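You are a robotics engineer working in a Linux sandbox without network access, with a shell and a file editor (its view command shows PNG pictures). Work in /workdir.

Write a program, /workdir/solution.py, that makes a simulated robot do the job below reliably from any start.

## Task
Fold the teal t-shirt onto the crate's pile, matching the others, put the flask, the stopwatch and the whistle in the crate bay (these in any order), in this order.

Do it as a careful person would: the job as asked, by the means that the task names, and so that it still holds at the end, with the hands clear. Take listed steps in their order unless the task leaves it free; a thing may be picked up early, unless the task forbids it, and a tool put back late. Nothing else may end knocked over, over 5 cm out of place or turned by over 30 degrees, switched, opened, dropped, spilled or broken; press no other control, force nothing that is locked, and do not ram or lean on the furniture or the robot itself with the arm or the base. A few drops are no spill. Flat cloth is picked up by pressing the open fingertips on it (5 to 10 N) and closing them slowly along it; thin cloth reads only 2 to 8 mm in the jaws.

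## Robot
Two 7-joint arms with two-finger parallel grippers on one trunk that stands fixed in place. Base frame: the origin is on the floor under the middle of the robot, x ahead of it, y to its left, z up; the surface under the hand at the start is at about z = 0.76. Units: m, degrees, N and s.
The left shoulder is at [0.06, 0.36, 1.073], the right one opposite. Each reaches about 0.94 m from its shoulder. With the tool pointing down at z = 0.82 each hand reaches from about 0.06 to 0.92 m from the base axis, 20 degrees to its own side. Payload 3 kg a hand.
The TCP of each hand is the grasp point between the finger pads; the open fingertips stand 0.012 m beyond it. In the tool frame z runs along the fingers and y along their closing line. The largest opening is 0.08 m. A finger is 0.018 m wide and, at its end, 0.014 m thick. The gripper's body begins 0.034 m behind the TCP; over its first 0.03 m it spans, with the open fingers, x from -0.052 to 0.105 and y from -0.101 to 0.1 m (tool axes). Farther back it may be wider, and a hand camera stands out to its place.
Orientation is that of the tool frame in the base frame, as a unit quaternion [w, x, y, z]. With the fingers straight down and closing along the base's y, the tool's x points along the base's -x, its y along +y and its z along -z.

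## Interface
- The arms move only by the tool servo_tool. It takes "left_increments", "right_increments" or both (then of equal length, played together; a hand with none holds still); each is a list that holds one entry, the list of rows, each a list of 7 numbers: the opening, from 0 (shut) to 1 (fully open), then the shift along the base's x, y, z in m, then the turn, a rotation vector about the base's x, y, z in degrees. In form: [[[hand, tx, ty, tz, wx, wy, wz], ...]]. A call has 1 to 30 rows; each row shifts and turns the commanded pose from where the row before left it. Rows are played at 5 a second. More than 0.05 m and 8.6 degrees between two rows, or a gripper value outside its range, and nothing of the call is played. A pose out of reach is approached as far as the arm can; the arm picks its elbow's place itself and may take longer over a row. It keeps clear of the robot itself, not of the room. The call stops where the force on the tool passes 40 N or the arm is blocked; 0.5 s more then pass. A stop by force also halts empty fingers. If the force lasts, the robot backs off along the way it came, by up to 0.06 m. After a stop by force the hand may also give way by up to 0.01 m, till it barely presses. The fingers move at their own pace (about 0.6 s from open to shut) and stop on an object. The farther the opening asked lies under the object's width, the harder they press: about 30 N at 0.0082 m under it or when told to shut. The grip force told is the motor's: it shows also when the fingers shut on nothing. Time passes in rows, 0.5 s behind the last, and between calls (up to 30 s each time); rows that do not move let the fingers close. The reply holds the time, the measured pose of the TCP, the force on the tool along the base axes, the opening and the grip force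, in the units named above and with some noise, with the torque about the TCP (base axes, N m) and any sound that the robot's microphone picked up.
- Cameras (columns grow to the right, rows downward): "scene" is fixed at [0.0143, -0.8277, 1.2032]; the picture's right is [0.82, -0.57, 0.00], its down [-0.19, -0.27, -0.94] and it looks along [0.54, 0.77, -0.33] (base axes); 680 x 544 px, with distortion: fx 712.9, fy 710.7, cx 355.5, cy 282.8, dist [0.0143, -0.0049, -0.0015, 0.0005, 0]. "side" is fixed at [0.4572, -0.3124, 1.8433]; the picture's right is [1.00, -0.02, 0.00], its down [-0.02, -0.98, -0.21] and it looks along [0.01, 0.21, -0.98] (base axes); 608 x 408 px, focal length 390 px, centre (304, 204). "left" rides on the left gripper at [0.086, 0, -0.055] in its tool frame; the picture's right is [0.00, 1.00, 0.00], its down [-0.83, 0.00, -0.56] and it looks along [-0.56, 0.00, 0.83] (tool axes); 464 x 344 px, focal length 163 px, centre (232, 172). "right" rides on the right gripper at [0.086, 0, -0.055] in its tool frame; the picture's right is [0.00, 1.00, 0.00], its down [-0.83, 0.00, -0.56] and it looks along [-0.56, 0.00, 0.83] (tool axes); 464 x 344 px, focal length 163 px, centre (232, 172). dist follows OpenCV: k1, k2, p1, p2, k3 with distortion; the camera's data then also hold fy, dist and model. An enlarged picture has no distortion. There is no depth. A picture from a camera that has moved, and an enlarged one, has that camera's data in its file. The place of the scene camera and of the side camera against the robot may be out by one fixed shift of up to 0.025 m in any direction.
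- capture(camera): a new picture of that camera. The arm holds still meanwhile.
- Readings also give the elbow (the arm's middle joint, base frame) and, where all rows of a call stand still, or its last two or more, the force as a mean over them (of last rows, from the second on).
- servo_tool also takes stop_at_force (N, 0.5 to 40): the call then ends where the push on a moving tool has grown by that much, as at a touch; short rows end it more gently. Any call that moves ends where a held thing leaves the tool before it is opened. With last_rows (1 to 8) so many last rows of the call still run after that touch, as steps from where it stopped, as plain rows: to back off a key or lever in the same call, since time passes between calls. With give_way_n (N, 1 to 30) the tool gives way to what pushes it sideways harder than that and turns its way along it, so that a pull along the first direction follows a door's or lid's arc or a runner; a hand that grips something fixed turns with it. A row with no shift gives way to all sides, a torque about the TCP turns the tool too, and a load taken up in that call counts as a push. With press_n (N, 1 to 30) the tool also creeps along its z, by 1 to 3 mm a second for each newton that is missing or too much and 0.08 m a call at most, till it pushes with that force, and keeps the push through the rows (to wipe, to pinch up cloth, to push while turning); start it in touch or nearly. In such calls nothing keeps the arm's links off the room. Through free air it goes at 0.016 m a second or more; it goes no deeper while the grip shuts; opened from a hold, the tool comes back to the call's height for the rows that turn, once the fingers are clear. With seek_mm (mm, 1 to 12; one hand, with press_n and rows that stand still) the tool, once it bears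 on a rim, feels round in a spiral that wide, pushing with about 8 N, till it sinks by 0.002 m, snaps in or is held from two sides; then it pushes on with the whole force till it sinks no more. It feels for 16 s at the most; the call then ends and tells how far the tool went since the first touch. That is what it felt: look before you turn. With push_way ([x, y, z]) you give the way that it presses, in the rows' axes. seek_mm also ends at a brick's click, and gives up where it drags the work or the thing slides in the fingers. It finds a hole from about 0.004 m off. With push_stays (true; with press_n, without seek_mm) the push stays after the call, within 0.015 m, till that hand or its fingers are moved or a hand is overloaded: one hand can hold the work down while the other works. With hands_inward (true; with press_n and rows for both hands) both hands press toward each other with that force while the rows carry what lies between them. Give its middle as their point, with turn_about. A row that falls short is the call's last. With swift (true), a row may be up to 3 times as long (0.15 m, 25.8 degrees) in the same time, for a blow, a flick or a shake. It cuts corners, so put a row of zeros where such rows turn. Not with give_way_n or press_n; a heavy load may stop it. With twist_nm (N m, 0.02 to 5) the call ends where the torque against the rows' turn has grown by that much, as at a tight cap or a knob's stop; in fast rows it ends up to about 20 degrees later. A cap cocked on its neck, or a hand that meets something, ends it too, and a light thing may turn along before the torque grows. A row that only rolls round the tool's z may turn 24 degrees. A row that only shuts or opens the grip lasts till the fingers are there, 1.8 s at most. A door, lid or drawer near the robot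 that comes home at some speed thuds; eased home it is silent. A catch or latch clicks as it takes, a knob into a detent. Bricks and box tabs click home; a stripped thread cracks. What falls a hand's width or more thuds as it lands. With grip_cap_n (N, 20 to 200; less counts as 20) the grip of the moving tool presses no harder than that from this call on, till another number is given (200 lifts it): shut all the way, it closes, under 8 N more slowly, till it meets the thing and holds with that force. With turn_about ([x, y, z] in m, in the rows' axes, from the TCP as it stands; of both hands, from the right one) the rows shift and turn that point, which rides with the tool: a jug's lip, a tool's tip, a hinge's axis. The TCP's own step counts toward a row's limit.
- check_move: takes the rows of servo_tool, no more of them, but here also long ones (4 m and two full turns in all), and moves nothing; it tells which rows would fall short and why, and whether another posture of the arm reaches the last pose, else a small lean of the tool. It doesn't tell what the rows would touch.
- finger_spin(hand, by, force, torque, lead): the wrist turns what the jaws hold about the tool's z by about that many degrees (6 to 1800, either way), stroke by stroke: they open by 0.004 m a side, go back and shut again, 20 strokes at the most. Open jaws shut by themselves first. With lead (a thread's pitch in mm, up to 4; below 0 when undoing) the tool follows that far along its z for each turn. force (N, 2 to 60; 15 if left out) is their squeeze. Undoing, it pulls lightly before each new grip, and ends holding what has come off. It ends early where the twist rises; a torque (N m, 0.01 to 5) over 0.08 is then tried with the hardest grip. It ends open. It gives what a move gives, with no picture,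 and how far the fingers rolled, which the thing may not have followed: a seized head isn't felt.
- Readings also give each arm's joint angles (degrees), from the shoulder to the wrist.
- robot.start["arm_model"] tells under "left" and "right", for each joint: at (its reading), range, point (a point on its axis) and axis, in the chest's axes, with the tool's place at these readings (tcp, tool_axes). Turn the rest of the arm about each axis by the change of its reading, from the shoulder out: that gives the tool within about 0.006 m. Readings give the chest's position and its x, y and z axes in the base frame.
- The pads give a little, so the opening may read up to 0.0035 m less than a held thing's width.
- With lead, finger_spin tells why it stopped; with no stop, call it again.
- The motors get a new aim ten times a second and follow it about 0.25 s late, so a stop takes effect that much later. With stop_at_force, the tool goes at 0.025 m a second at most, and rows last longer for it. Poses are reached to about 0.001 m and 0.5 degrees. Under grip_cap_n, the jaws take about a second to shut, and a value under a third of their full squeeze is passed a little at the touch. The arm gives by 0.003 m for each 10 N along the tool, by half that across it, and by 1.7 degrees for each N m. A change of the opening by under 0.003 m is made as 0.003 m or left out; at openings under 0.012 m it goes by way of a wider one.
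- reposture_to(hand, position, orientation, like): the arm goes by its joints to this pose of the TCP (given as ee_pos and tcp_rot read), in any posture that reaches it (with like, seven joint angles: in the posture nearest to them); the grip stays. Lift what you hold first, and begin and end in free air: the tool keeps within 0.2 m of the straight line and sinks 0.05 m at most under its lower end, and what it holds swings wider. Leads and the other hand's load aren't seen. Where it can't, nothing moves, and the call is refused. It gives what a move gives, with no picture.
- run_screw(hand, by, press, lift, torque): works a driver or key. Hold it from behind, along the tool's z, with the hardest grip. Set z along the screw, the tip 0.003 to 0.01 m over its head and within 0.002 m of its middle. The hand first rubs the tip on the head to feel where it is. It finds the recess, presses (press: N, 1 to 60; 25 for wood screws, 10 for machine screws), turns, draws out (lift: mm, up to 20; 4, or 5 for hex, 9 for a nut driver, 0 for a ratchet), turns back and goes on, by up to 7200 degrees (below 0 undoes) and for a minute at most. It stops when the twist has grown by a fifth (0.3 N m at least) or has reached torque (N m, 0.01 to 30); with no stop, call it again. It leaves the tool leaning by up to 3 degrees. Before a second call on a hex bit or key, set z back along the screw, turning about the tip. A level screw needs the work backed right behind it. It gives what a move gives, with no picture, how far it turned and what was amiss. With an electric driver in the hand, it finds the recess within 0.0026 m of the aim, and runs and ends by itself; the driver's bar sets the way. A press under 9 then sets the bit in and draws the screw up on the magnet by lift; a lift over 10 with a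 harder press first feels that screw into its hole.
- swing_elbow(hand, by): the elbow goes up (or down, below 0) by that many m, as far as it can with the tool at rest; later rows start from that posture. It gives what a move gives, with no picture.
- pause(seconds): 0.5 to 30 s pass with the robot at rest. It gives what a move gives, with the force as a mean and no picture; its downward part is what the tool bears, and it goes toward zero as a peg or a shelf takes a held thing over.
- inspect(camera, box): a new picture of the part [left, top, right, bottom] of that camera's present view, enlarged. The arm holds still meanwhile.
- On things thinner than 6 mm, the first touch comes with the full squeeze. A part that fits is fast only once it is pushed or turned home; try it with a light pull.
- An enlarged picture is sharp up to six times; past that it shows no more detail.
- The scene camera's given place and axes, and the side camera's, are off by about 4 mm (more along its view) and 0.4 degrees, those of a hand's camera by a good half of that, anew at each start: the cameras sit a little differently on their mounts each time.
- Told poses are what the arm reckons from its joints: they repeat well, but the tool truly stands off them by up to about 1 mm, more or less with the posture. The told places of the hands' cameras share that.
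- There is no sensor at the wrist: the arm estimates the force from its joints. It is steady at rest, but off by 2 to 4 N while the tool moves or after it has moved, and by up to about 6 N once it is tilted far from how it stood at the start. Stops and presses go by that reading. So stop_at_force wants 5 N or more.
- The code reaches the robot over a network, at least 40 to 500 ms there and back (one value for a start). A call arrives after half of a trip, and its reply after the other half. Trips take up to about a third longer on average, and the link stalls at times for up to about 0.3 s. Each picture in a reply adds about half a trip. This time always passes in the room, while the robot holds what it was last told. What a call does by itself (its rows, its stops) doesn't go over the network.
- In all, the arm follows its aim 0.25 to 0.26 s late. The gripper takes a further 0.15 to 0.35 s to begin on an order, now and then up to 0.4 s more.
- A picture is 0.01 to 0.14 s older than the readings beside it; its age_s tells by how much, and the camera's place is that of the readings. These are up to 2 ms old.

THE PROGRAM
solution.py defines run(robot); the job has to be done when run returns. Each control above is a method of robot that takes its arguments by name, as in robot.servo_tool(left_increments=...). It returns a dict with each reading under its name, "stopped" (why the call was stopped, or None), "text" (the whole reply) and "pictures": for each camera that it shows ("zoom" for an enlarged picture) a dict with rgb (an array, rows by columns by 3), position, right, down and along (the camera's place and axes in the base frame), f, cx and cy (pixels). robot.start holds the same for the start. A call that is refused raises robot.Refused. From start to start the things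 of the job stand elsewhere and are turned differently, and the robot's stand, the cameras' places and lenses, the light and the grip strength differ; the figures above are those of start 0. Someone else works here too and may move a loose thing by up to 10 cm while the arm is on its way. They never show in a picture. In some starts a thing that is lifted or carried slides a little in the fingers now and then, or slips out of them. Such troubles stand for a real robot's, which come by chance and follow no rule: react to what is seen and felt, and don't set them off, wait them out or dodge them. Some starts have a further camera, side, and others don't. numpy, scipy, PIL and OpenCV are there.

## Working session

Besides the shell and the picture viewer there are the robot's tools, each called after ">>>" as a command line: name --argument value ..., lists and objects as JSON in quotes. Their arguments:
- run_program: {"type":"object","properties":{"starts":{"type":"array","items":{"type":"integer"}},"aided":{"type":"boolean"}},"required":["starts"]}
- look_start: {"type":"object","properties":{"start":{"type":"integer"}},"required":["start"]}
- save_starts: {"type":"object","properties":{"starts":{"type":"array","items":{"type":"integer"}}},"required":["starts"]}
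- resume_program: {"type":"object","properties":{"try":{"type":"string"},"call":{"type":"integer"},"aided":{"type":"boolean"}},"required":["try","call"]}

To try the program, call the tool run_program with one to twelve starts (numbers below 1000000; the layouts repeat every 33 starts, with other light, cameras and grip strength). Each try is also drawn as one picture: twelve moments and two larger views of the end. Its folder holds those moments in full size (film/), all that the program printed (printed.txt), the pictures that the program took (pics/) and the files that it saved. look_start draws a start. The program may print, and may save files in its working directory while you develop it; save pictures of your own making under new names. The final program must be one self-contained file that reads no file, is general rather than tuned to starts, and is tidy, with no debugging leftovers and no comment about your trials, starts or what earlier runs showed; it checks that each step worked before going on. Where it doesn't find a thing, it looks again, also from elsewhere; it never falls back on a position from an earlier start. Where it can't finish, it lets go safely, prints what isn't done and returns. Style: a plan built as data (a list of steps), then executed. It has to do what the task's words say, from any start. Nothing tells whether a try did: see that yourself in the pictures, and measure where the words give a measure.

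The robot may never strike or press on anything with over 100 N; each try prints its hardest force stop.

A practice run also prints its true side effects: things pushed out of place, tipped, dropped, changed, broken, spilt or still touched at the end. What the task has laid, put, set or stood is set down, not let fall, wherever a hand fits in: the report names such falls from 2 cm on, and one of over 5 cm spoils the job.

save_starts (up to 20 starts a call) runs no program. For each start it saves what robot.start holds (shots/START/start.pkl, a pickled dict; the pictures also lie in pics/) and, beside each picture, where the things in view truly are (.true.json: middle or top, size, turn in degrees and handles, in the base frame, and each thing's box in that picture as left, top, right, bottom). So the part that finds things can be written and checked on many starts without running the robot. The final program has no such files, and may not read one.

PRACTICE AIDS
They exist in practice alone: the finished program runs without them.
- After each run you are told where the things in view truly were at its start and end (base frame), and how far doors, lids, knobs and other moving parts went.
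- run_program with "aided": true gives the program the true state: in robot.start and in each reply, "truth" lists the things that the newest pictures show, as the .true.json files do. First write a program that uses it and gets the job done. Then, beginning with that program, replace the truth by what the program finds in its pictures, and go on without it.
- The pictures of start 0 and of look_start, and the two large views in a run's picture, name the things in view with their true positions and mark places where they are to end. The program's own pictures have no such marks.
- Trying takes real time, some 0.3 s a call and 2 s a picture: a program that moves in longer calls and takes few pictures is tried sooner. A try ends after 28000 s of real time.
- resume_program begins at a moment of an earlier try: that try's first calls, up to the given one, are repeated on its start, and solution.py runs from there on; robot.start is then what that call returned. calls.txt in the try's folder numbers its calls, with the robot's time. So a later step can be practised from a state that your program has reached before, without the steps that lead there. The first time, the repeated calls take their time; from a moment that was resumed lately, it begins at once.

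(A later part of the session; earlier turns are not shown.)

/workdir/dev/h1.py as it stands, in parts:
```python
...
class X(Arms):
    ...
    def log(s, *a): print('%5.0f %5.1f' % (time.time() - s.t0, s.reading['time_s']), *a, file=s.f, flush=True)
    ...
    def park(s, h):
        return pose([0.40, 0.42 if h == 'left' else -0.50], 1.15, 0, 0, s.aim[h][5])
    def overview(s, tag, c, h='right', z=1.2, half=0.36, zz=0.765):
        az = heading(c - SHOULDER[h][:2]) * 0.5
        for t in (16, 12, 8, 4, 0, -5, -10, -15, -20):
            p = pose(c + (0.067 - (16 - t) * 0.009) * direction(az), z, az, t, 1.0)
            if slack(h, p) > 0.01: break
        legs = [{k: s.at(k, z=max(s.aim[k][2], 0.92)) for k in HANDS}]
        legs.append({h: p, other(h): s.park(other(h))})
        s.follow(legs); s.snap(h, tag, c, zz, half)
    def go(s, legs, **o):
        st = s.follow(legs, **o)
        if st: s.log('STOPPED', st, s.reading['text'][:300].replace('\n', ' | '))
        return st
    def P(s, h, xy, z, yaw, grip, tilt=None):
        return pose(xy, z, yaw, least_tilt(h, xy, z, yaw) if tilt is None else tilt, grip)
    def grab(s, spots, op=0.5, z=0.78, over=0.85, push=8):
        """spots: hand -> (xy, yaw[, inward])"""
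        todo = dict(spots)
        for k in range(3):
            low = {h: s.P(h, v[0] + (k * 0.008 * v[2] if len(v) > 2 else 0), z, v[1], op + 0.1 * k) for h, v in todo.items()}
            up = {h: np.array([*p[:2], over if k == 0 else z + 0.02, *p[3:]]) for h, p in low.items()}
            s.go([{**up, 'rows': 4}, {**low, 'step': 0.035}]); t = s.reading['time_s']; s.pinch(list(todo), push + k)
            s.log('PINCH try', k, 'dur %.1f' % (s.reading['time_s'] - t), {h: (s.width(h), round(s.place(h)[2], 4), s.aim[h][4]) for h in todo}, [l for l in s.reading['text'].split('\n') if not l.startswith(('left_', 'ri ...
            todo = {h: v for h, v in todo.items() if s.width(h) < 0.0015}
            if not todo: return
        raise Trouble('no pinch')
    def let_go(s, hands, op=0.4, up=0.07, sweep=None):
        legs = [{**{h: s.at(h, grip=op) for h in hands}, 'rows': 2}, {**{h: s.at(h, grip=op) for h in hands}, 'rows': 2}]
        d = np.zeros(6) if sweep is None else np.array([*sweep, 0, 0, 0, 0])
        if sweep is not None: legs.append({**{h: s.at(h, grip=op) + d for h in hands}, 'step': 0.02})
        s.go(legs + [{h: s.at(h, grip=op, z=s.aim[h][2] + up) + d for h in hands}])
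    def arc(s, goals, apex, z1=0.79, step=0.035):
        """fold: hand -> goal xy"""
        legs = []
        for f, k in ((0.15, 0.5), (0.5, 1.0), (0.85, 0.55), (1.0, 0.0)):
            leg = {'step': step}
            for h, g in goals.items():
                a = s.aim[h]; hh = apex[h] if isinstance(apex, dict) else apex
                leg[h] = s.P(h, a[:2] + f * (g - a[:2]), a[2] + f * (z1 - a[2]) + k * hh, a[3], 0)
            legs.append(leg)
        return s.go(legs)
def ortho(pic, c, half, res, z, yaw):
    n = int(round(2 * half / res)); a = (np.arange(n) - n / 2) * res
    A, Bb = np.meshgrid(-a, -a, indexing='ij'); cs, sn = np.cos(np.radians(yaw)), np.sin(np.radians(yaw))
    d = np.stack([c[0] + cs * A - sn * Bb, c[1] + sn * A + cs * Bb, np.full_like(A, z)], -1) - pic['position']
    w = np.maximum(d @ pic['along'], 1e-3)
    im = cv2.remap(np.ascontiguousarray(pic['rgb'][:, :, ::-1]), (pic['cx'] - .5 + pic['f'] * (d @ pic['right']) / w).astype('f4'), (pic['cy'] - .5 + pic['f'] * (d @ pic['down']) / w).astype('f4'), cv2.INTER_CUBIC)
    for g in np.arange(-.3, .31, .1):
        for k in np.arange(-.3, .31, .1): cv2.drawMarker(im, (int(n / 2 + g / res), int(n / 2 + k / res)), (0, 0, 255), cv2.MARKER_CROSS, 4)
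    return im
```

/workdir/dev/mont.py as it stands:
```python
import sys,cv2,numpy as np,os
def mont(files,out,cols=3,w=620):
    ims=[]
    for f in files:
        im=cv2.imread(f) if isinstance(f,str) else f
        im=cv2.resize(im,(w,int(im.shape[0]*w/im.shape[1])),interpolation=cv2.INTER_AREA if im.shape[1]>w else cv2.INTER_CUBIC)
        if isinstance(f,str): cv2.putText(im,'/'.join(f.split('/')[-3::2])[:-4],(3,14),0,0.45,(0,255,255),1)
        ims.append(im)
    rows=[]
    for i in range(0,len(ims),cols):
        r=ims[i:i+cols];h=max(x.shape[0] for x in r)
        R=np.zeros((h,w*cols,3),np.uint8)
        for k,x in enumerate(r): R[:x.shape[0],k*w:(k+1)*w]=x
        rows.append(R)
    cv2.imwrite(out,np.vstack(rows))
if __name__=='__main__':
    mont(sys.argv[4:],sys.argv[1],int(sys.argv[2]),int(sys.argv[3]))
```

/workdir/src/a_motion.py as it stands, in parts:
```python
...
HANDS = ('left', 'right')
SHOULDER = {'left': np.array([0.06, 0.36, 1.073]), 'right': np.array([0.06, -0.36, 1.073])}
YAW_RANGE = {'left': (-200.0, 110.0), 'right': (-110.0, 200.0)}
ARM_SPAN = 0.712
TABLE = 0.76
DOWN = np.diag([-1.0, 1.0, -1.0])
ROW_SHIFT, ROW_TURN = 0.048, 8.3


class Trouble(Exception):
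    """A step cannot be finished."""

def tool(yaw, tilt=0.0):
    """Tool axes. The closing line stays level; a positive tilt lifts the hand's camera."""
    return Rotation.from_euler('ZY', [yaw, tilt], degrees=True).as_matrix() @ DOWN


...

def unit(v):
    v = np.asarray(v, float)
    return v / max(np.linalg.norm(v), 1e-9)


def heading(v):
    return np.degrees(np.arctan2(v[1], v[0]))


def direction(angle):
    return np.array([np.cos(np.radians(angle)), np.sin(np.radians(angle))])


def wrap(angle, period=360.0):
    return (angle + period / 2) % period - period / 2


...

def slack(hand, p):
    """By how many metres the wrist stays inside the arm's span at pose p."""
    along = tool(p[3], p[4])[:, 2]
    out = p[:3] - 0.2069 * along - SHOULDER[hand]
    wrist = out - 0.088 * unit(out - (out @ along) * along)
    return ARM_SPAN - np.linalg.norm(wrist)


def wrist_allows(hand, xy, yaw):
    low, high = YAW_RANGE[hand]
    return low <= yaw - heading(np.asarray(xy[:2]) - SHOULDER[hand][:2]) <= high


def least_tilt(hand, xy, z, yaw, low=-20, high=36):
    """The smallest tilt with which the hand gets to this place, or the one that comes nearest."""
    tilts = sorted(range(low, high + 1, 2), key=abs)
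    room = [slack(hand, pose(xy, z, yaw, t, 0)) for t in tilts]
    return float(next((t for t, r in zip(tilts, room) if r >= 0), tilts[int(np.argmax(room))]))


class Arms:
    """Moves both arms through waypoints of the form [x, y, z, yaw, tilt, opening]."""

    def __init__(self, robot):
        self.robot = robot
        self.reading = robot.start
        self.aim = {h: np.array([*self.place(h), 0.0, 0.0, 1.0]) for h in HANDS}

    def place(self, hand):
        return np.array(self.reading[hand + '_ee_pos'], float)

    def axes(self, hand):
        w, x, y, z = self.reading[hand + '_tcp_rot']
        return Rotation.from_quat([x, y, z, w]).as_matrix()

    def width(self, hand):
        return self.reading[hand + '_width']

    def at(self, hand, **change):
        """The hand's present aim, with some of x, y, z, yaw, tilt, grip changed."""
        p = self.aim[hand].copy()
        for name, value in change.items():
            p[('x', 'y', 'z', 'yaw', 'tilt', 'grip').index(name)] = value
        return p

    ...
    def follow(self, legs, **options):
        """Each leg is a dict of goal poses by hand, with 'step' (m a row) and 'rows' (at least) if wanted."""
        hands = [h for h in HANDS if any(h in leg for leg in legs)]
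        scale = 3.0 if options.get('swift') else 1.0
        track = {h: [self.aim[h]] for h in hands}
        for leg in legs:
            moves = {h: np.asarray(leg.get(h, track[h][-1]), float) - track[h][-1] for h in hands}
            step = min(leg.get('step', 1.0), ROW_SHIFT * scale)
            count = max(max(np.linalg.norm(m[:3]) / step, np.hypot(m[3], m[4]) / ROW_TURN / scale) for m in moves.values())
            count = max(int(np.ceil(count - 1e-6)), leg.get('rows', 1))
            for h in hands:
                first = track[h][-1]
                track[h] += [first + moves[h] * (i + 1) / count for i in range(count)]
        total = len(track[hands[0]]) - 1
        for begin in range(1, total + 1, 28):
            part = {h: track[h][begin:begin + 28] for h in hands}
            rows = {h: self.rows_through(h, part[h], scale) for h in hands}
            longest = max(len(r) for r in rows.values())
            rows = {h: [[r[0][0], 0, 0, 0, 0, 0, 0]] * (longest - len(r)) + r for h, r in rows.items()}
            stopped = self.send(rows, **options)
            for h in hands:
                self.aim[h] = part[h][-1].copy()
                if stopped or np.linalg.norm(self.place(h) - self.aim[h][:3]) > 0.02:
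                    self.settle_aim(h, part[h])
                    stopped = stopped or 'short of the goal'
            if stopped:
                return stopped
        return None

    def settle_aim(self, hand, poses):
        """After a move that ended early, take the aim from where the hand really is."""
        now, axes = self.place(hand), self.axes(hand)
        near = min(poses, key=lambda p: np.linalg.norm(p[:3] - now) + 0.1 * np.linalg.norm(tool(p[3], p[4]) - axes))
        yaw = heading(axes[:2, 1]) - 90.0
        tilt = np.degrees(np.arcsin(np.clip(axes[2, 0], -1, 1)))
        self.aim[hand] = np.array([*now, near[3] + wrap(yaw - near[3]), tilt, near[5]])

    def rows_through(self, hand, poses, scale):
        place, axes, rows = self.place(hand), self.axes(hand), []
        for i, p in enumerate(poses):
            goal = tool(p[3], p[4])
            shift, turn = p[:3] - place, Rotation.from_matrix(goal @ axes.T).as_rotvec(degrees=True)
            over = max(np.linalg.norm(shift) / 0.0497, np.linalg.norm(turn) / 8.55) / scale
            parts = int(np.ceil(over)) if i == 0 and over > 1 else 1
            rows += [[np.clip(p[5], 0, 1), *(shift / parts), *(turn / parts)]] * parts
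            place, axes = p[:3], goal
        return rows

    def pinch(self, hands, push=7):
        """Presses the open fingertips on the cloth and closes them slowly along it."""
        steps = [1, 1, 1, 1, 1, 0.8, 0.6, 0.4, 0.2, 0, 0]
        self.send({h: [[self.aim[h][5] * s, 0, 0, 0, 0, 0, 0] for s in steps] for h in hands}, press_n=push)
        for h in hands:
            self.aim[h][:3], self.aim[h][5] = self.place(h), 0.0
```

```bash
cd /workdir; sed -i "s/if isinstance(f,str): cv2.putText.*/pass/" dev/mont.py; for s in 9 29 32 18 11 23; do echo == $s $(tail -1 runs/006_start$s/log.txt | cut -c1-14); grep -E "PINCH|STOPPED" runs/006_start$s/log.txt | sed 's/np.float64//g' | cut -c7-130; done; python3 dev/mont.py tmp/a.png 6 300 runs/006_start9/v0[1-5]* runs/006_start9/v07* runs/006_start29/v0[1-5]* runs/006_start29/v07*  runs/006_start11/v0[1235]* runs/006_start9/v06* runs/006_start29/v06* runs/006_start23/v0[1-5]* runs/006_start18/v01*
```

```text
== 9 1196 169.7 ##
  9.6 PINCH try 0 dur 4.6 {'right': (0.0048, (0.7745), (0.0))} ["right joints allow a turn about the tool's z of: [290.0, -1
 19.7 PINCH try 0 dur 5.5 {'left': (0.0042, (0.7761), (-6.0))} ["left joints allow a turn about the tool's z of: [190.0, -14
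 37.0 PINCH try 0 dur 4.4 {'left': (0.0038, (0.7744), (0.0)), 'right': (0.0032, (0.7747), (0.0))} ["left joints allow a turn
 45.0 STOPPED short of the goal time_s: 45.0 | left_ee_pos: [0.7738, -0.0704, 0.8011] | left_tcp_rot: [0.113, 0.699, 0.697, 
 47.9 STOPPED short of the goal time_s: 47.9 | left_ee_pos: [0.773, -0.0689, 0.8007] | left_tcp_rot: [0.111, 0.699, 0.697, -
 60.2 PINCH try 0 dur 4.5 {'right': (0.0036, (0.7767), (0.0))} ["right joints allow a turn about the tool's z of: [130.0, -2
 76.8 PINCH try 0 dur 3.7 {'right': (0.002, (0.7752), (0.0))} ["right joints allow a turn about the tool's z of: [120.0, -25
 91.3 PINCH try 0 dur 4.1 {'right': (0.0034, (0.7749), (0.0))} ["right joints allow a turn about the tool's z of: [180.0, -2
112.4 PINCH try 0 dur 8.3 {'right': (0.0082, (0.7765), (0.0))} ["right joints allow a turn about the tool's z of: [140.0, -2
127.0 PINCH try 0 dur 1.5 {'left': (0.0396, (0.7793), (0.0)), 'right': (0.0398, (0.7974), (0.0))} ["left joints allow a turn
131.8 STOPPED short of the goal time_s: 131.8 | left_ee_pos: [0.7356, -0.1387, 0.8701] | left_tcp_rot: [0.102, 0.7, 0.699, -
133.9 STOPPED short of the goal time_s: 133.9 | left_ee_pos: [0.7357, -0.1386, 0.8702] | left_tcp_rot: [0.102, 0.7, 0.699, -
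152.4 PINCH try 0 dur 4.1 {'left': (0.006, (0.7771), (0.0))} ["left joints allow a turn about the tool's z of: [180.0, -160.
154.7 STOPPED short of the goal time_s: 154.7 | left_ee_pos: [0.6707, -0.2248, 0.9665] | left_tcp_rot: [0.114, 0.698, 0.698,
== 29 1393 205.7 ##
 13.3 PINCH try 0 dur 6.7 {'right': (0.0054, (0.775), (0.0))} ["right joints allow a turn about the tool's z of: [290.0, -14
 28.2 PINCH try 0 dur 8.6 {'left': (0.0083, (0.7765), (0.0))} ["left joints allow a turn about the tool's z of: [210.0, -150
 52.0 PINCH try 0 dur 10.5 {'left': (0.0036, (0.7746), (0.0)), 'right': (0.0032, (0.7748), (0.0))} ["left joints allow a tur
 63.1 STOPPED short of the goal time_s: 63.1 | left_ee_pos: [0.7677, -0.0196, 0.7858] | left_tcp_rot: [0.001, 0.707, 0.707, 
 79.9 PINCH try 0 dur 8.6 {'right': (0.0082, (0.7763), (0.0))} ["right joints allow a turn about the tool's z of: [120.0, -3
 97.5 PINCH try 0 dur 3.5 {'right': (0.0026, (0.7746), (0.0))} ["right joints allow a turn about the tool's z of: [120.0, -2
114.9 PINCH try 0 dur 5.5 {'right': (0.0036, (0.7747), (0.0))} ["right joints allow a turn about the tool's z of: [180.0, -2
133.1 PINCH try 0 dur 9.4 {'right': (0.006, (0.7745), (0.0))} ["right joints allow a turn about the tool's z of: [150.0, -24
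159.2 PINCH try 0 dur 8.9 {'left': (0.0071, (0.7786), (-20.0)), 'right': (0.0087, (0.7767), (0.0))} ["left joints allow a tu
166.1 STOPPED short of the goal time_s: 166.1 | left_ee_pos: [0.3109, -0.1053, 0.7898] | left_tcp_rot: [0.0, 0.708, 0.706, -
168.2 STOPPED short of the goal time_s: 168.2 | left_ee_pos: [0.2977, -0.1056, 0.7944] | left_tcp_rot: [-0.003, 0.708, 0.706
186.1 PINCH try 0 dur 4.3 {'left': (0.0039, (0.7796), (0.0))} ["left joints allow a turn about the tool's z of: [190.0, -130
== 32
  9.0 PINCH try 0 dur 4.3 {'right': (0.0044, (0.7759), (0.0))} ["right joints allow a turn about the tool's z of: [260.0, -1
 16.3 PINCH try 0 dur 3.6 {'left': (0.004, (0.7763), (0.0))} ["left joints allow a turn about the tool's z of: [210.0, -180.
 32.7 PINCH try 0 dur 4.0 {'left': (0.0026, (0.7743), (0.0)), 'right': (0.0026, (0.7746), (0.0))} ["left joints allow a turn
 43.2 STOPPED short of the goal time_s: 43.2 | left_ee_pos: [0.8047, 0.03, 0.7853] | left_tcp_rot: [0.06, 0.705, 0.704, -0.0
 66.1 PINCH try 0 dur 8.9 {'right': (0.0044, (0.7765), (0.0)), 'left': (0.0035, (0.7746), (2.0))} ["left joints allow a turn
 70.8 STOPPED short of the goal time_s: 70.8 | left_ee_pos: [0.7865, -0.0869, 0.7842] | left_tcp_rot: [0.001, 0.985, 0.0, 0.
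 82.2 STOPPED short of the goal time_s: 82.2 | left_ee_pos: [0.457, -0.1698, 0.9971] | left_tcp_rot: [0.107, -0.001, 0.994, 
 84.0 STOPPED short of the goal time_s: 84.0 | left_ee_pos: [0.4626, -0.2219, 0.9541] | left_tcp_rot: [0.125, -0.001, 0.992,
 87.2 PINCH try 0 dur 3.2 {'left': (0.0, (0.9307), (-14.363980862454637)), 'right': (0.0, (0.9141), (1.903069437971905))} ["
 96.9 PINCH try 1 dur 8.0 {'left': (0.0029, (0.7759), (-16.0)), 'right': (0.0042, (0.7752), (0.0))} ["left joints allow a tu
 98.1 STOPPED short of the goal time_s: 98.1 | left_ee_pos: [0.4779, -0.3021, 0.8248] | left_tcp_rot: [0.0, 0.002, 1.0, 0.00
100.8 STOPPED short of the goal time_s: 100.8 | left_ee_pos: [0.4774, -0.2732, 0.8235] | left_tcp_rot: [-0.004, 0.001, 1.0, 
104.0 STOPPED short of the goal time_s: 104.0 | left_ee_pos: [0.4514, -0.2017, 0.867] | left_tcp_rot: [0.0, 0.183, 0.983, 0.
105.9 STOPPED short of the goal time_s: 105.9 | left_ee_pos: [0.4476, -0.1943, 0.8663] | left_tcp_rot: [-0.001, 0.212, 0.977
109.0 PINCH try 0 dur 3.1 {'left': (0.0, (0.8437), (0.18493211554690786)), 'right': (0.0, (0.8477), (-0.031381738857083764))
109.9 STOPPED stopped in row 2 (left hand): the arm was blocked (arm near the other arm); the commanded pose is now the meas
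113.1 PINCH try 1 dur 3.2 {'left': (0.0, (0.7976), (0.07802017949506886)), 'right': (0.0, (0.8054), (-0.14267992736890023))}
114.4 STOPPED short of the goal time_s: 114.4 | left_ee_pos: [0.4386, -0.1721, 0.7986] | left_tcp_rot: [0.001, 0.296, 0.955,
132.9 PINCH try 2 dur 18.5 {'left': (0.0, (0.7778), (-0.10947419721863465)), 'right': (0.0013, (0.7748), (-0.108766271395489
== 18
 15.0 PINCH try 0 dur 8.8 {'right': (0.007, (0.7761), (0.0))} ["right joints allow a turn about the tool's z of: [280.0, -14
 29.8 PINCH try 0 dur 8.8 {'left': (0.0084, (0.7752), (-2.0))} ["left joints allow a turn about the tool's z of: [190.0, -14
 52.5 PINCH try 0 dur 8.6 {'left': (0.0028, (0.7739), (0.0)), 'right': (0.0031, (0.7737), (0.0))} ["left joints allow a turn
 62.0 STOPPED short of the goal time_s: 62.0 | left_ee_pos: [0.7656, -0.0833, 0.8066] | left_tcp_rot: [0.109, 0.697, 0.701, 
 82.8 PINCH try 0 dur 9.3 {'right': (0.0062, (0.7751), (0.0))} ["right joints allow a turn about the tool's z of: [110.0, -2
102.7 PINCH try 0 dur 3.7 {'right': (0.0, (0.7791), (0.0))} ["right joints allow a turn about the tool's z of: [120.0, -290.
104.8 STOPPED stopped in row 5 (right hand): the force on the tool passed its limit at 40 N (the readings are from after the
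118.0 PINCH try 1 dur 13.2 {'right': (0.0, (0.7795), (0.4567352770972198))} ["right joints allow a turn about the tool's z o
120.0 STOPPED stopped in row 5 (right hand): the force on the tool passed its limit at 40 N (the readings are from after the
123.5 PINCH try 2 dur 3.5 {'right': (0.0, (0.7791), (0.45833445794646066))} ["right joints allow a turn about the tool's z o
== 11 1176 144.3 ##
  8.9 PINCH try 0 dur 4.0 {'right': (0.0045, (0.7743), (0.0))} ["right joints allow a turn about the tool's z of: [270.0, -1
 21.2 PINCH try 0 dur 8.4 {'left': (0.0077, (0.7778), (0.0))} ["left joints allow a turn about the tool's z of: [210.0, -140
 46.2 PINCH try 0 dur 9.6 {'left': (0.0034, (0.7749), (0.0)), 'right': (0.0066, (0.7744), (0.0))} ["left joints allow a turn
 64.1 STOPPED short of the goal time_s: 64.1 | left_ee_pos: [0.2802, -0.118, 0.8245] | left_tcp_rot: [0.003, 0.706, 0.708, 0
 77.2 PINCH try 0 dur 4.5 {'right': (0.0035, (0.776), (0.0))} ["right joints allow a turn about the tool's z of: [130.0, -23
 93.0 PINCH try 0 dur 4.4 {'right': (0.0066, (0.776), (0.0))} ["right joints allow a turn about the tool's z of: [190.0, -16
120.8 PINCH try 0 dur 8.1 {'left': (0.0005, (0.7773), (0.0))} ["left joints allow a turn about the tool's z of: [190.0, -160
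127.8 PINCH try 1 dur 5.2 {'left': (0.0042, (0.7769), (0.0))} ["left joints allow a turn about the tool's z of: [190.0, -160
== 23 930 159.0 ##
  8.8 PINCH try 0 dur 3.1 {'right': (0.0042, (0.7769), (0.0))} ["right joints allow a turn about the tool's z of: [260.0, -1
 20.7 PINCH try 0 dur 8.2 {'left': (0.0039, (0.7758), (-4.0))} ["left joints allow a turn about the tool's z of: [180.0, -16
 39.0 PINCH try 0 dur 6.4 {'left': (0.0027, (0.7744), (0.0)), 'right': (0.003, (0.7745), (0.0))} ["left joints allow a turn 
 62.8 PINCH try 0 dur 4.0 {'right': (0.0034, (0.7745), (0.0))} ["right joints allow a turn about the tool's z of: [120.0, -2
 73.0 PINCH try 0 dur 3.7 {'right': (0.0024, (0.7748), (0.0))} ["right joints allow a turn about the tool's z of: [120.0, -2
 87.1 PINCH try 0 dur 4.1 {'right': (0.0022, (0.7746), (0.0))} ["right joints allow a turn about the tool's z of: [170.0, -2
103.5 PINCH try 0 dur 9.5 {'right': (0.0027, (0.7748), (0.0))} ["right joints allow a turn about the tool's z of: [160.0, -2
125.9 PINCH try 0 dur 9.0 {'left': (0.0027, (0.7791), (-20.0)), 'right': (0.0072, (0.7766), (0.0))} ["left joints allow a tu
144.8 STOPPED short of the goal time_s: 144.8 | left_ee_pos: [0.6842, -0.2177, 0.85] | left_tcp_rot: [0.123, 0.692, 0.701, -
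145.9 PINCH try 0 dur 1.1 {'left': (0.0488, (0.8482), (-19.949949405419765))} ['left hand out of reach, approached as far as
151.4 STOPPED short of the goal time_s: 151.4 | left_ee_pos: [0.8084, 0.1147, 1.1009] | left_tcp_rot: [0.095, 0.702, 0.7, -0
152.6 STOPPED short of the goal time_s: 152.6 | left_ee_pos: [0.8097, 0.1176, 1.0992] | left_tcp_rot: [0.095, 0.702, 0.7, -0
155.0 STOPPED short of the goal time_s: 155.0 | left_ee_pos: [0.8082, 0.1181, 1.1106] | left_tcp_rot: [0.098, 0.699, 0.702, 
```

View /workdir/tmp/a.png

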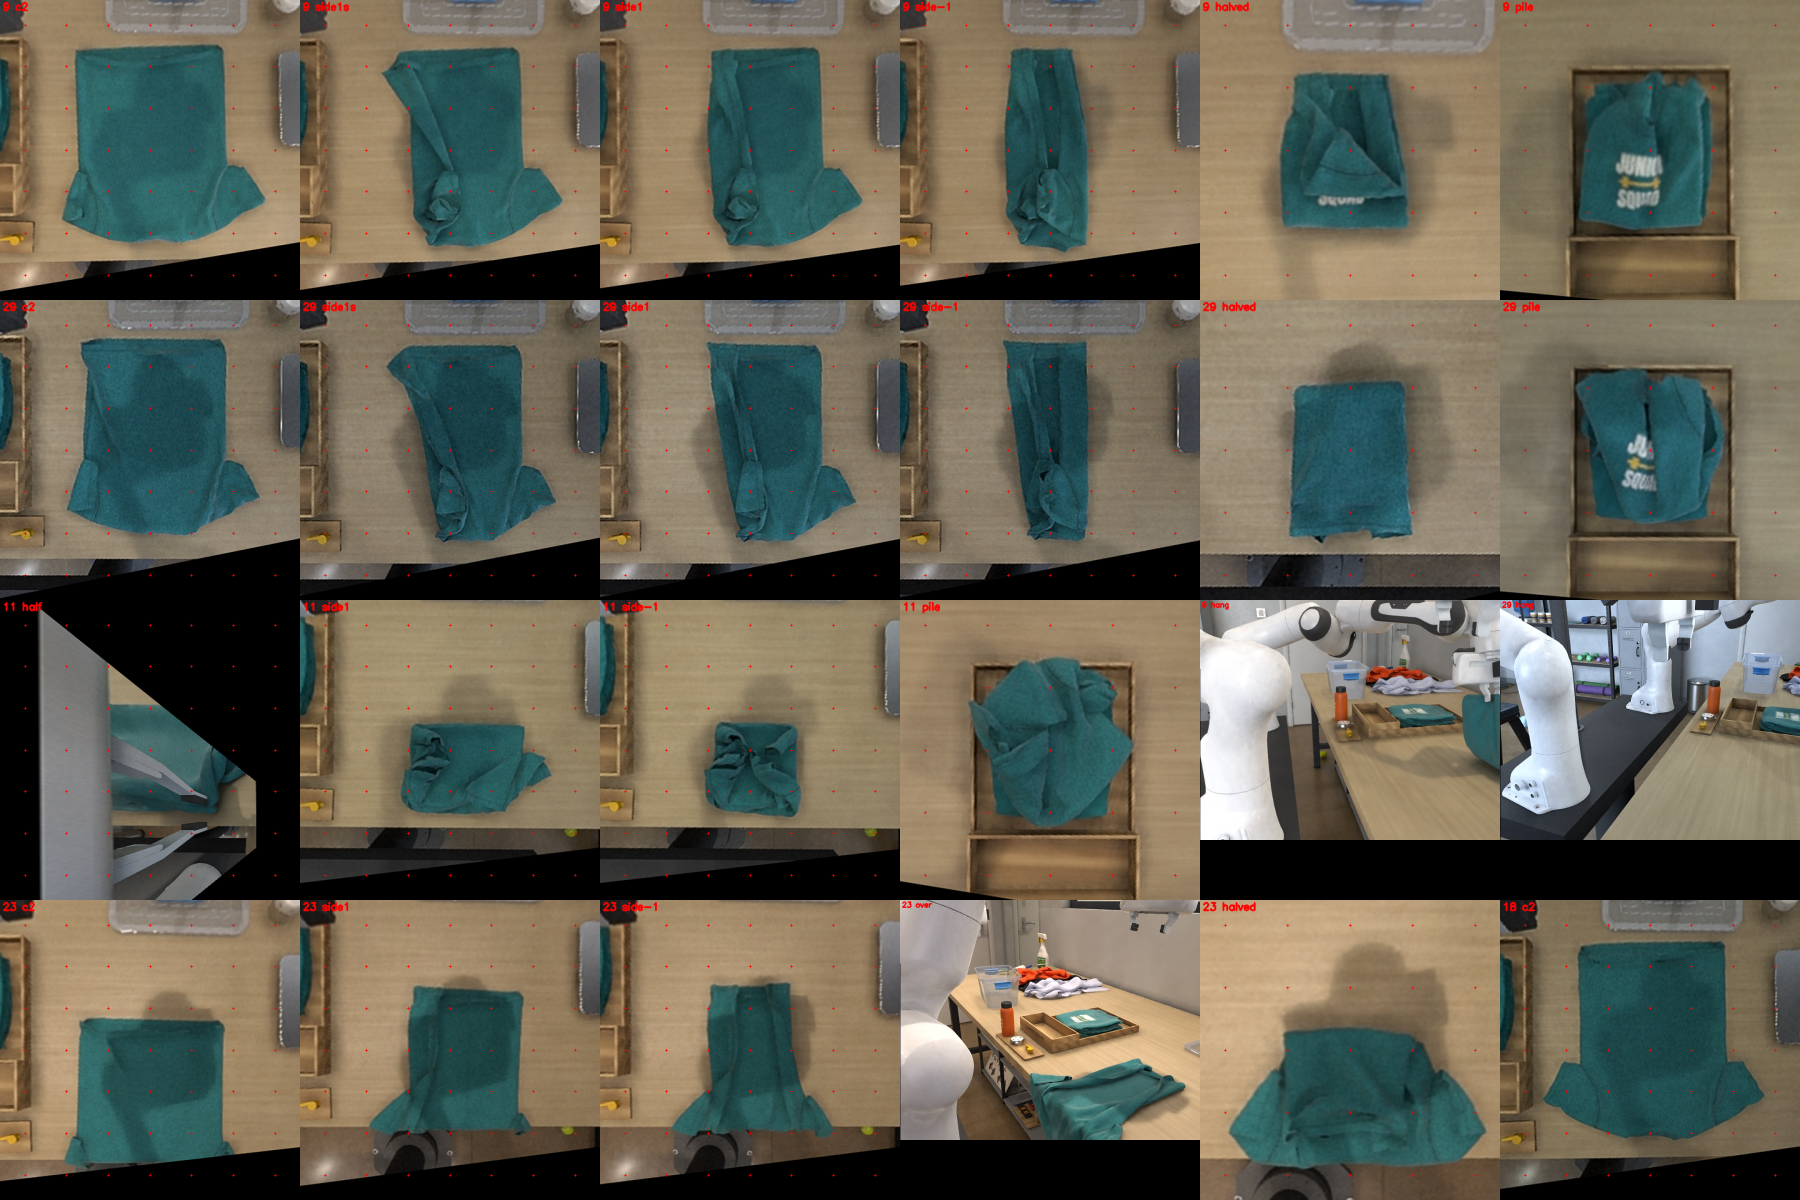

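```bash
cd /workdir; grep -A3 -B3 "127.0 PINCH" runs/006_start9/log.txt | cut -c1-330; sed -n '/152.4 PINCH/,$p' runs/006_start9/log.txt | cut -c1-150; head -c 1500 runs/006_start9/calls.txt; ls runs/006_start9/film; python3 dev/mont.py tmp/a.png 3 520 runs/006_start9/v07* runs/006_start9/film/10* runs/006_start9/film/09* runs/006_start32/v0[12]* runs/006_start18/v02*
```

```text
  922 123.0     12  l [ 0.334 -0.082  0.979] w0.0488 f[0.2, 0.3, -0.4] r [ 0.342 -0.382  0.98 ] w0.0478 f[-0.8, 0.0, -0.3]
  930 125.5     6  l [ 0.348 -0.152  0.785] w0.0396 f[0.6, 1.6, 1.1] r [ 0.353 -0.312  0.803] w0.0398 f[0.0, -1.0, 0.4]
  943 127.0     11 stopped in row 5 (right hand): the arm was blocked; the commanded pose is now the measured one l [ 0.356 -0.147  0.779] w0.0396 f[0.4, 0.3, 1.2] r [ 0.351 -0.313  0.797] w0.0398 f[0.3, -0.1, 0.8]
  943 127.0 PINCH try 0 dur 1.5 {'left': (0.0396, np.float64(0.7793), np.float64(0.0)), 'right': (0.0398, np.float64(0.7974), np.float64(0.0))} ["left joints allow a turn about the tool's z of: [220.0, -130.0]", "right joints allow a turn about the tool's z of: [0.0, -150.0]"]
  983 131.8     20  l [ 0.736 -0.139  0.87 ] w0.0018 f[-0.2, -1.8, 0.5] r [ 0.757 -0.3    0.846] w0.0000 f[-0.6, -1.2, 0.5]
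  983 131.8 STOPPED short of the goal time_s: 131.8 | left_ee_pos: [0.7356, -0.1387, 0.8701] | left_tcp_rot: [0.102, 0.7, 0.699, -0.102] | left_force: [-0.2, -1.8, 0.5] | left_ft_torque: [0.3, -0.01, 0.09] | left_width: 0.0018 | left_grasp_force: 26.4 | left_joint angles: [27.9, 79.8, 24.2, 23.4, -10.2, 69.1, -56.6] | left_elbow
  995 133.9     8  l [ 0.736 -0.139  0.87 ] w0.0318 f[0.0, -0.7, -0.1] r [ 0.772 -0.3    0.847] w0.0320 f[-0.6, -1.0, 0.5]
 1066 152.4 PINCH try 0 dur 4.1 {'left': (0.006, np.float64(0.7771), np.float64(0.0))} ["left joints allow a turn about the tool's z of: [180.0, -160.
 1091 154.7     24  l [ 0.671 -0.225  0.966] w0.0050 f[1.5, 0.7, -1.8]
 1091 154.7 STOPPED short of the goal time_s: 154.7 | left_ee_pos: [0.6707, -0.2248, 0.9665] | left_tcp_rot: [0.114, 0.698, 0.698, -0.116] | left_forc
 1095 154.7 ## hang own [[0.275, -0.394], [0.274, -0.47], [0.204, -0.451], [0.21, -0.428]] neck [0.252, -0.448] top 0.978 open 0.11 corners [[0.192, -
 1148 161.4     28  l [0.739 0.214 0.983] w0.0048 f[0.7, 0.1, -0.7]
 1171 164.3     11  l [0.573 0.216 0.84 ] w0.0048 f[3.0, 0.4, -2.8]
 1190 166.6     6  l [0.572 0.216 0.909] w0.0318 f[1.7, 0.7, 0.0]
 1195 169.7     12  l [0.678 0.215 1.201] w0.0800 f[-1.3, -0.8, -0.1] r [ 0.4  -0.5   1.15] w0.0800 f[0.1, -0.7, 0.2]
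 1196 169.7 ## pile own [[0.311, -0.003], [0.297, -0.055], [0.2, 0.007], [0.175, 0.025]] neck [0.281, 0.009] top 0.885 open 0.22 corners [[0.281, -0.0
1 0.1 s capture
2 3.1 s servo_tool
3 5.0 s servo_tool
4 9.6 s servo_tool
5 10.9 s servo_tool
6 11.2 s capture
7 14.2 s servo_tool
8 19.7 s servo_tool
9 25.9 s servo_tool
10 29.4 s servo_tool
11 29.7 s capture
12 30.0 s capture
13 32.6 s servo_tool
14 37.0 s servo_tool
15 40.2 s servo_tool
16 45.0 s servo_tool
17 47.9 s servo_tool
18 52.5 s servo_tool
19 52.7 s capture
20 55.7 s servo_tool
21 60.2 s servo_tool
22 62.8 s servo_tool
23 65.5 s servo_tool
24 68.8 s servo_tool
25 69.0 s capture
26 69.4 s capture
27 73.1 s servo_tool
28 76.8 s servo_tool
29 78.7 s servo_tool
30 81.2 s servo_tool
31 83.8 s servo_tool
32 84.0 s capture
33 87.2 s servo_tool
34 91.3 s servo_tool
35 94.0 s servo_tool
36 101.1 s servo_tool
37 101.3 s capture
38 104.1 s servo_tool
39 112.4 s servo_tool
40 113.9 s servo_tool
41 116.4 s servo_tool
42 118.9 s servo_tool
43 119.2 s capture
44 123.0 s servo_tool
45 125.5 s servo_tool
46 127.0 s servo_tool
47 131.8 s servo_tool
48 133.9 s servo_tool
49 139.5 s servo_tool
50 139.7 s capture
51 142.6 s servo_tool
52 148.3 s servo_tool
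53 152.4 s servo_tool
54 154.7 s servo_tool
55 154.9 s capture
56 161.4 s servo_tool
57 164.3 s servo_tool
58 166.6 s servo_tool
59 169.7 s servo_tool
60 169.9 s capture
00_0s.png
01_11s.png
02_26s.png
03_40s.png
04_56s.png
05_69s.png
06_91s.png
07_112s.png
08_125s.png
09_143s.png
10_155s.png
11_170s.png
```

View /workdir/tmp/a.png

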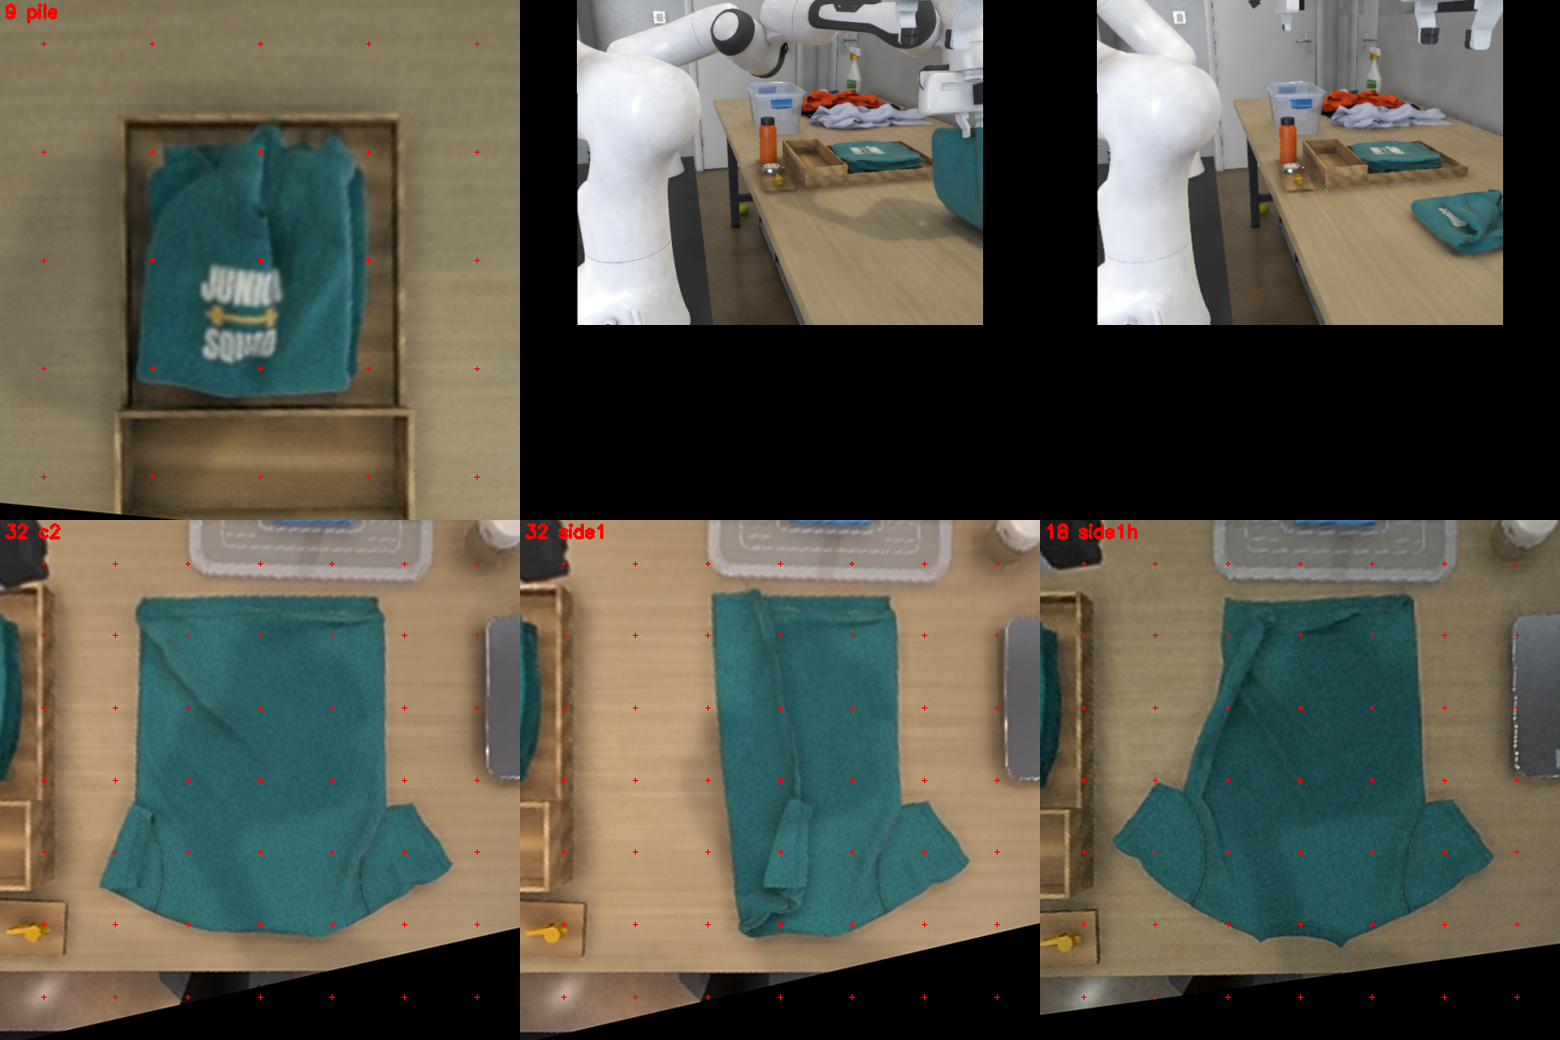

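```bash
cd /workdir; python3 - <<'E'
s=open('src/a_motion.py').read()
a=s.index("def tool("); b=s.index("def unit(")
s=s[:a]+'''def tool(p):
    """Tool axes of a pose [x, y, z, yaw, lean x, lean y, opening]; the fingers point towards the lean."""
    lean = Rotation.from_rotvec([p[5], -p[4], 0.0], degrees=True)
    return (lean * Rotation.from_euler('z', p[3], degrees=True)).as_matrix() @ DOWN


def pose(xy, z, yaw, lean=(0.0, 0.0), grip=0.0):
    return np.array([xy[0], xy[1], z, yaw, lean[0], lean[1], grip], float)


'''+s[b:]
a=s.index("def slack("); b=s.index("class Arms")
s=s[:a]+'''def slack(hand, p):
    """By how many metres the wrist stays inside the arm's span at pose p."""
    along = tool(p)[:, 2]
    out = p[:3] - 0.2069 * along - SHOULDER[hand]
    wrist = out - 0.088 * unit(out - (out @ along) * along)
    return ARM_SPAN - np.linalg.norm(wrist)


def body(p):
    """Points on the outside of the gripper's body and camera."""
    return p[:3] + BODY @ tool(p).T


def bearing(hand, xy):
    return heading(np.asarray(xy[:2]) - SHOULDER[hand][:2])


def wrist_allows(hand, xy, yaw):
    low, high = YAW_RANGE[hand]
    return low <= yaw - bearing(hand, xy) <= high


def reach(hand, xy, z, yaw, grip=0.0, level=False, floor=TABLE, lean=(0.0, 0.0), most=66):
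    """The pose at this place that leans least from the given lean; level keeps the closing line level."""
    out, along = direction(bearing(hand, xy)), direction(yaw)
    along = along * (1 if along @ out >= 0 else -1)
    best, most_room = pose(xy, z, yaw, lean, grip), -np.inf
    for angle in range(0, most + 1, 2):
        for way in [along] if level else [out, unit(out + along), along]:
            p = pose(xy, z, yaw, np.add(lean, angle * way), grip)
            room = slack(hand, p)
            if room > most_room and (angle == 0 or body(p)[:, 2].min() > floor + 0.007):
                best, most_room = p, room
                if room >= 0:
                    return p
    return best


'''+s[b:]
s=s.replace("ROW_SHIFT, ROW_TURN = 0.048, 8.3\n","""ROW_SHIFT, ROW_TURN = 0.048, 8.0
BODY = np.array([[x, y, -0.036] for x in (-0.036, 0.036) for y in (-0.1, -0.05, 0.0, 0.05, 0.1)]
                + [[0.105, y, -0.034] for y in (-0.025, 0.025)] + [[-0.052, 0.0, -0.04]])
""")
s=s.replace("[x, y, z, yaw, tilt, opening].","[x, y, z, yaw, lean x, lean y, opening].")
s=s.replace("np.array([*self.place(h), 0.0, 0.0, 1.0])","pose(self.place(h), self.place(h)[2], 0.0, grip=1.0)")
s=s.replace("with some of x, y, z, yaw, tilt, grip changed","with some of its entries changed").replace("('x', 'y', 'z', 'yaw', 'tilt', 'grip')","('x', 'y', 'z', 'yaw', 'lean_x', 'lean_y', 'grip')")
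s=s.replace("np.hypot(m[3], m[4]) / ROW_TURN / scale","np.hypot(abs(m[3]) + 0.3 * np.hypot(m[4], m[5]), np.hypot(m[4], m[5])) / ROW_TURN / scale")
s=s.replace("tool(p[3], p[4])","tool(p)").replace("np.clip(p[5], 0, 1)","np.clip(p[6], 0, 1)").replace("self.aim[h][5] * s","self.aim[h][6] * s").replace("self.aim[h][5] = self","self.aim[h][6] = self")
a=s.index("        yaw = heading(axes[:2, 1])"); b=s.index("    def rows_through")
s=s[:a]+'''        lean = np.degrees(np.arccos(np.clip(-axes[2, 2], -1, 1))) * unit(axes[:2, 2])
        upright = DOWN @ tool(pose(now, 0.0, 0.0, lean)).T @ axes
        yaw = heading(upright[:2, 1]) - 90.0
        self.aim[hand] = pose(now, now[2], near[3] + wrap(yaw - near[3]), lean, near[6])

'''+s[b:]
s=s.replace("parts = int(np.ceil(over)) if i == 0 and over > 1 else 1","parts = max(int(np.ceil(over)), 1)").replace("for i, p in enumerate(poses):\n            goal","for p in poses:\n            goal")
s=s.replace("range(1, total + 1, 28)","range(1, total + 1, 27)").replace("begin + 28","begin + 27")
open('src/a_motion.py','w').write(s)
s=open('dev/h1.py').read()
s=s.replace("1.15, 0, 0, s.aim[h][5])","1.15, 0, grip=s.aim[h][6])")
s=s.replace("z, az, t, 1.0)","z, az, -t * direction(az), 1.0)")
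a=s.index("    def P(s"); b=s.index("def ortho")
s=s[:a]+'''    def grab(s, spots, op=0.5, z=0.78, over=0.85, push=8):
        """spots: hand -> (xy, yaw, inward, lean)"""
        todo = {h: (*v, *[np.zeros(2)] * (4 - len(v))) for h, v in spots.items()}
        for k in range(3):
            low = {h: reach(h, v[0] + k * 0.008 * v[2], z, v[1], op + 0.1 * k, True, lean=v[3], floor=z - 0.015) for h, v in todo.items()}
            up = {h: np.array([*p[:2], over if k == 0 else z + 0.02, *p[3:]]) for h, p in low.items()}
            s.go([{**up, 'rows': 4}, {**low, 'step': 0.035}]); t = s.reading['time_s']; s.pinch(list(todo), push + k)
            s.log('PINCH try', k, 'dur %.1f' % (s.reading['time_s'] - t), *['%s w%.4f z%.4f lean%s slack%.3f' % (h, s.width(h), s.place(h)[2], s.aim[h][4:6].round(), slack(h, low[h])) for h in todo])
            todo = {h: v for h, v in todo.items() if not 0.0012 < s.width(h) < 0.025}
            if not todo: return
        raise Trouble('no pinch')
    def let_go(s, hands, op=0.4, up=0.07, sweep=None):
        legs = [{**{h: s.at(h, grip=op) for h in hands}, 'rows': 2}, {**{h: s.at(h, grip=op) for h in hands}, 'rows': 2}]
        d = np.zeros(7) if sweep is None else np.array([*sweep, 0, 0, 0, 0, 0])
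        if sweep is not None: legs.append({**{h: s.at(h, grip=op) + d for h in hands}, 'step': 0.02})
        s.go(legs + [{h: s.at(h, grip=op, z=s.aim[h][2] + up) + d for h in hands}])
    def arc(s, goals, apex, z1=0.79, step=0.035):
        legs = []
        for f, k in ((0.15, 0.5), (0.5, 1.0), (0.85, 0.55), (1.0, 0.0)):
            leg = {'step': step}
            for h, g in goals.items():
                a = s.aim[h]
                leg[h] = reach(h, a[:2] + f * (g - a[:2]), a[2] + f * (z1 - a[2]) + k * apex, a[3], lean=a[4:6])
            legs.append(leg)
        return s.go(legs)
'''+s[b:]
s=s.replace("s.reading['text'][:300].replace('\\n', ' | '))","{h: [round(slack(h, l[h]), 3) for l in legs if h in l] for h in HANDS}, [l[:200] for l in s.reading['text'].split('\\n') if not l.startswith(('left_', 'right_', 'chest', 'time_s', 'truth', 'left joints', 'right joints'))][:2])")
open('dev/h1.py','w').write(s)
exec(open('src/a_motion.py').read())
p=pose([.5,.1],.9,70,(20,-15)); ax=tool(p)
lean = np.degrees(np.arccos(np.clip(-ax[2, 2], -1, 1))) * unit(ax[:2, 2]); up=DOWN @ tool(pose([0,0], 0.0, 0.0, lean)).T @ ax
print(lean, heading(up[:2,1])-90)
for y in (0.1,0.05,0,-0.05,-0.1,-0.2):
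  print(y,[[round(max(x for x in np.arange(0.5,1.05,0.005) if slack('left',reach('left',[x,y],z,yaw,level=lv))>=0),3) for z in (0.78,0.80,0.85,0.95)] for yaw,lv in ((-90,False),(-90,True),(-180,True))])
E
```

```text
[ 20. -15.] 70.0
0.1 [[np.float64(0.88), np.float64(0.905), np.float64(0.93), np.float64(0.95)], [np.float64(0.83), np.float64(0.835), np.float64(0.845), np.float64(0.855)], [np.float64(0.905), np.float64(0.915), np.float64(0.93), np.float64(0.95)]]
0.05 [[np.float64(0.865), np.float64(0.885), np.float64(0.915), np.float64(0.935)], [np.float64(0.815), np.float64(0.825), np.float64(0.835), np.float64(0.845)], [np.float64(0.89), np.float64(0.9), np.float64(0.915), np.float64(0.935)]]
0 [[np.float64(0.84), np.float64(0.865), np.float64(0.895), np.float64(0.915)], [np.float64(0.8), np.float64(0.81), np.float64(0.825), np.float64(0.835)], [np.float64(0.87), np.float64(0.88), np.float64(0.895), np.float64(0.915)]]
-0.05 [[np.float64(0.815), np.float64(0.845), np.float64(0.87), np.float64(0.89)], [np.float64(0.775), np.float64(0.79), np.float64(0.81), np.float64(0.82)], [np.float64(0.84), np.float64(0.855), np.float64(0.87), np.float64(0.89)]]
-0.1 [[np.float64(0.785), np.float64(0.815), np.float64(0.845), np.float64(0.865)], [np.float64(0.75), np.float64(0.765), np.float64(0.79), np.float64(0.805)], [np.float64(0.81), np.float64(0.825), np.float64(0.84), np.float64(0.86)]]
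-0.2 [[np.float64(0.72), np.float64(0.745), np.float64(0.775), np.float64(0.8)], [np.float64(0.685), np.float64(0.705), np.float64(0.735), np.float64(0.755)], [np.float64(0.73), np.float64(0.745), np.float64(0.76), np.float64(0.785)]]
```

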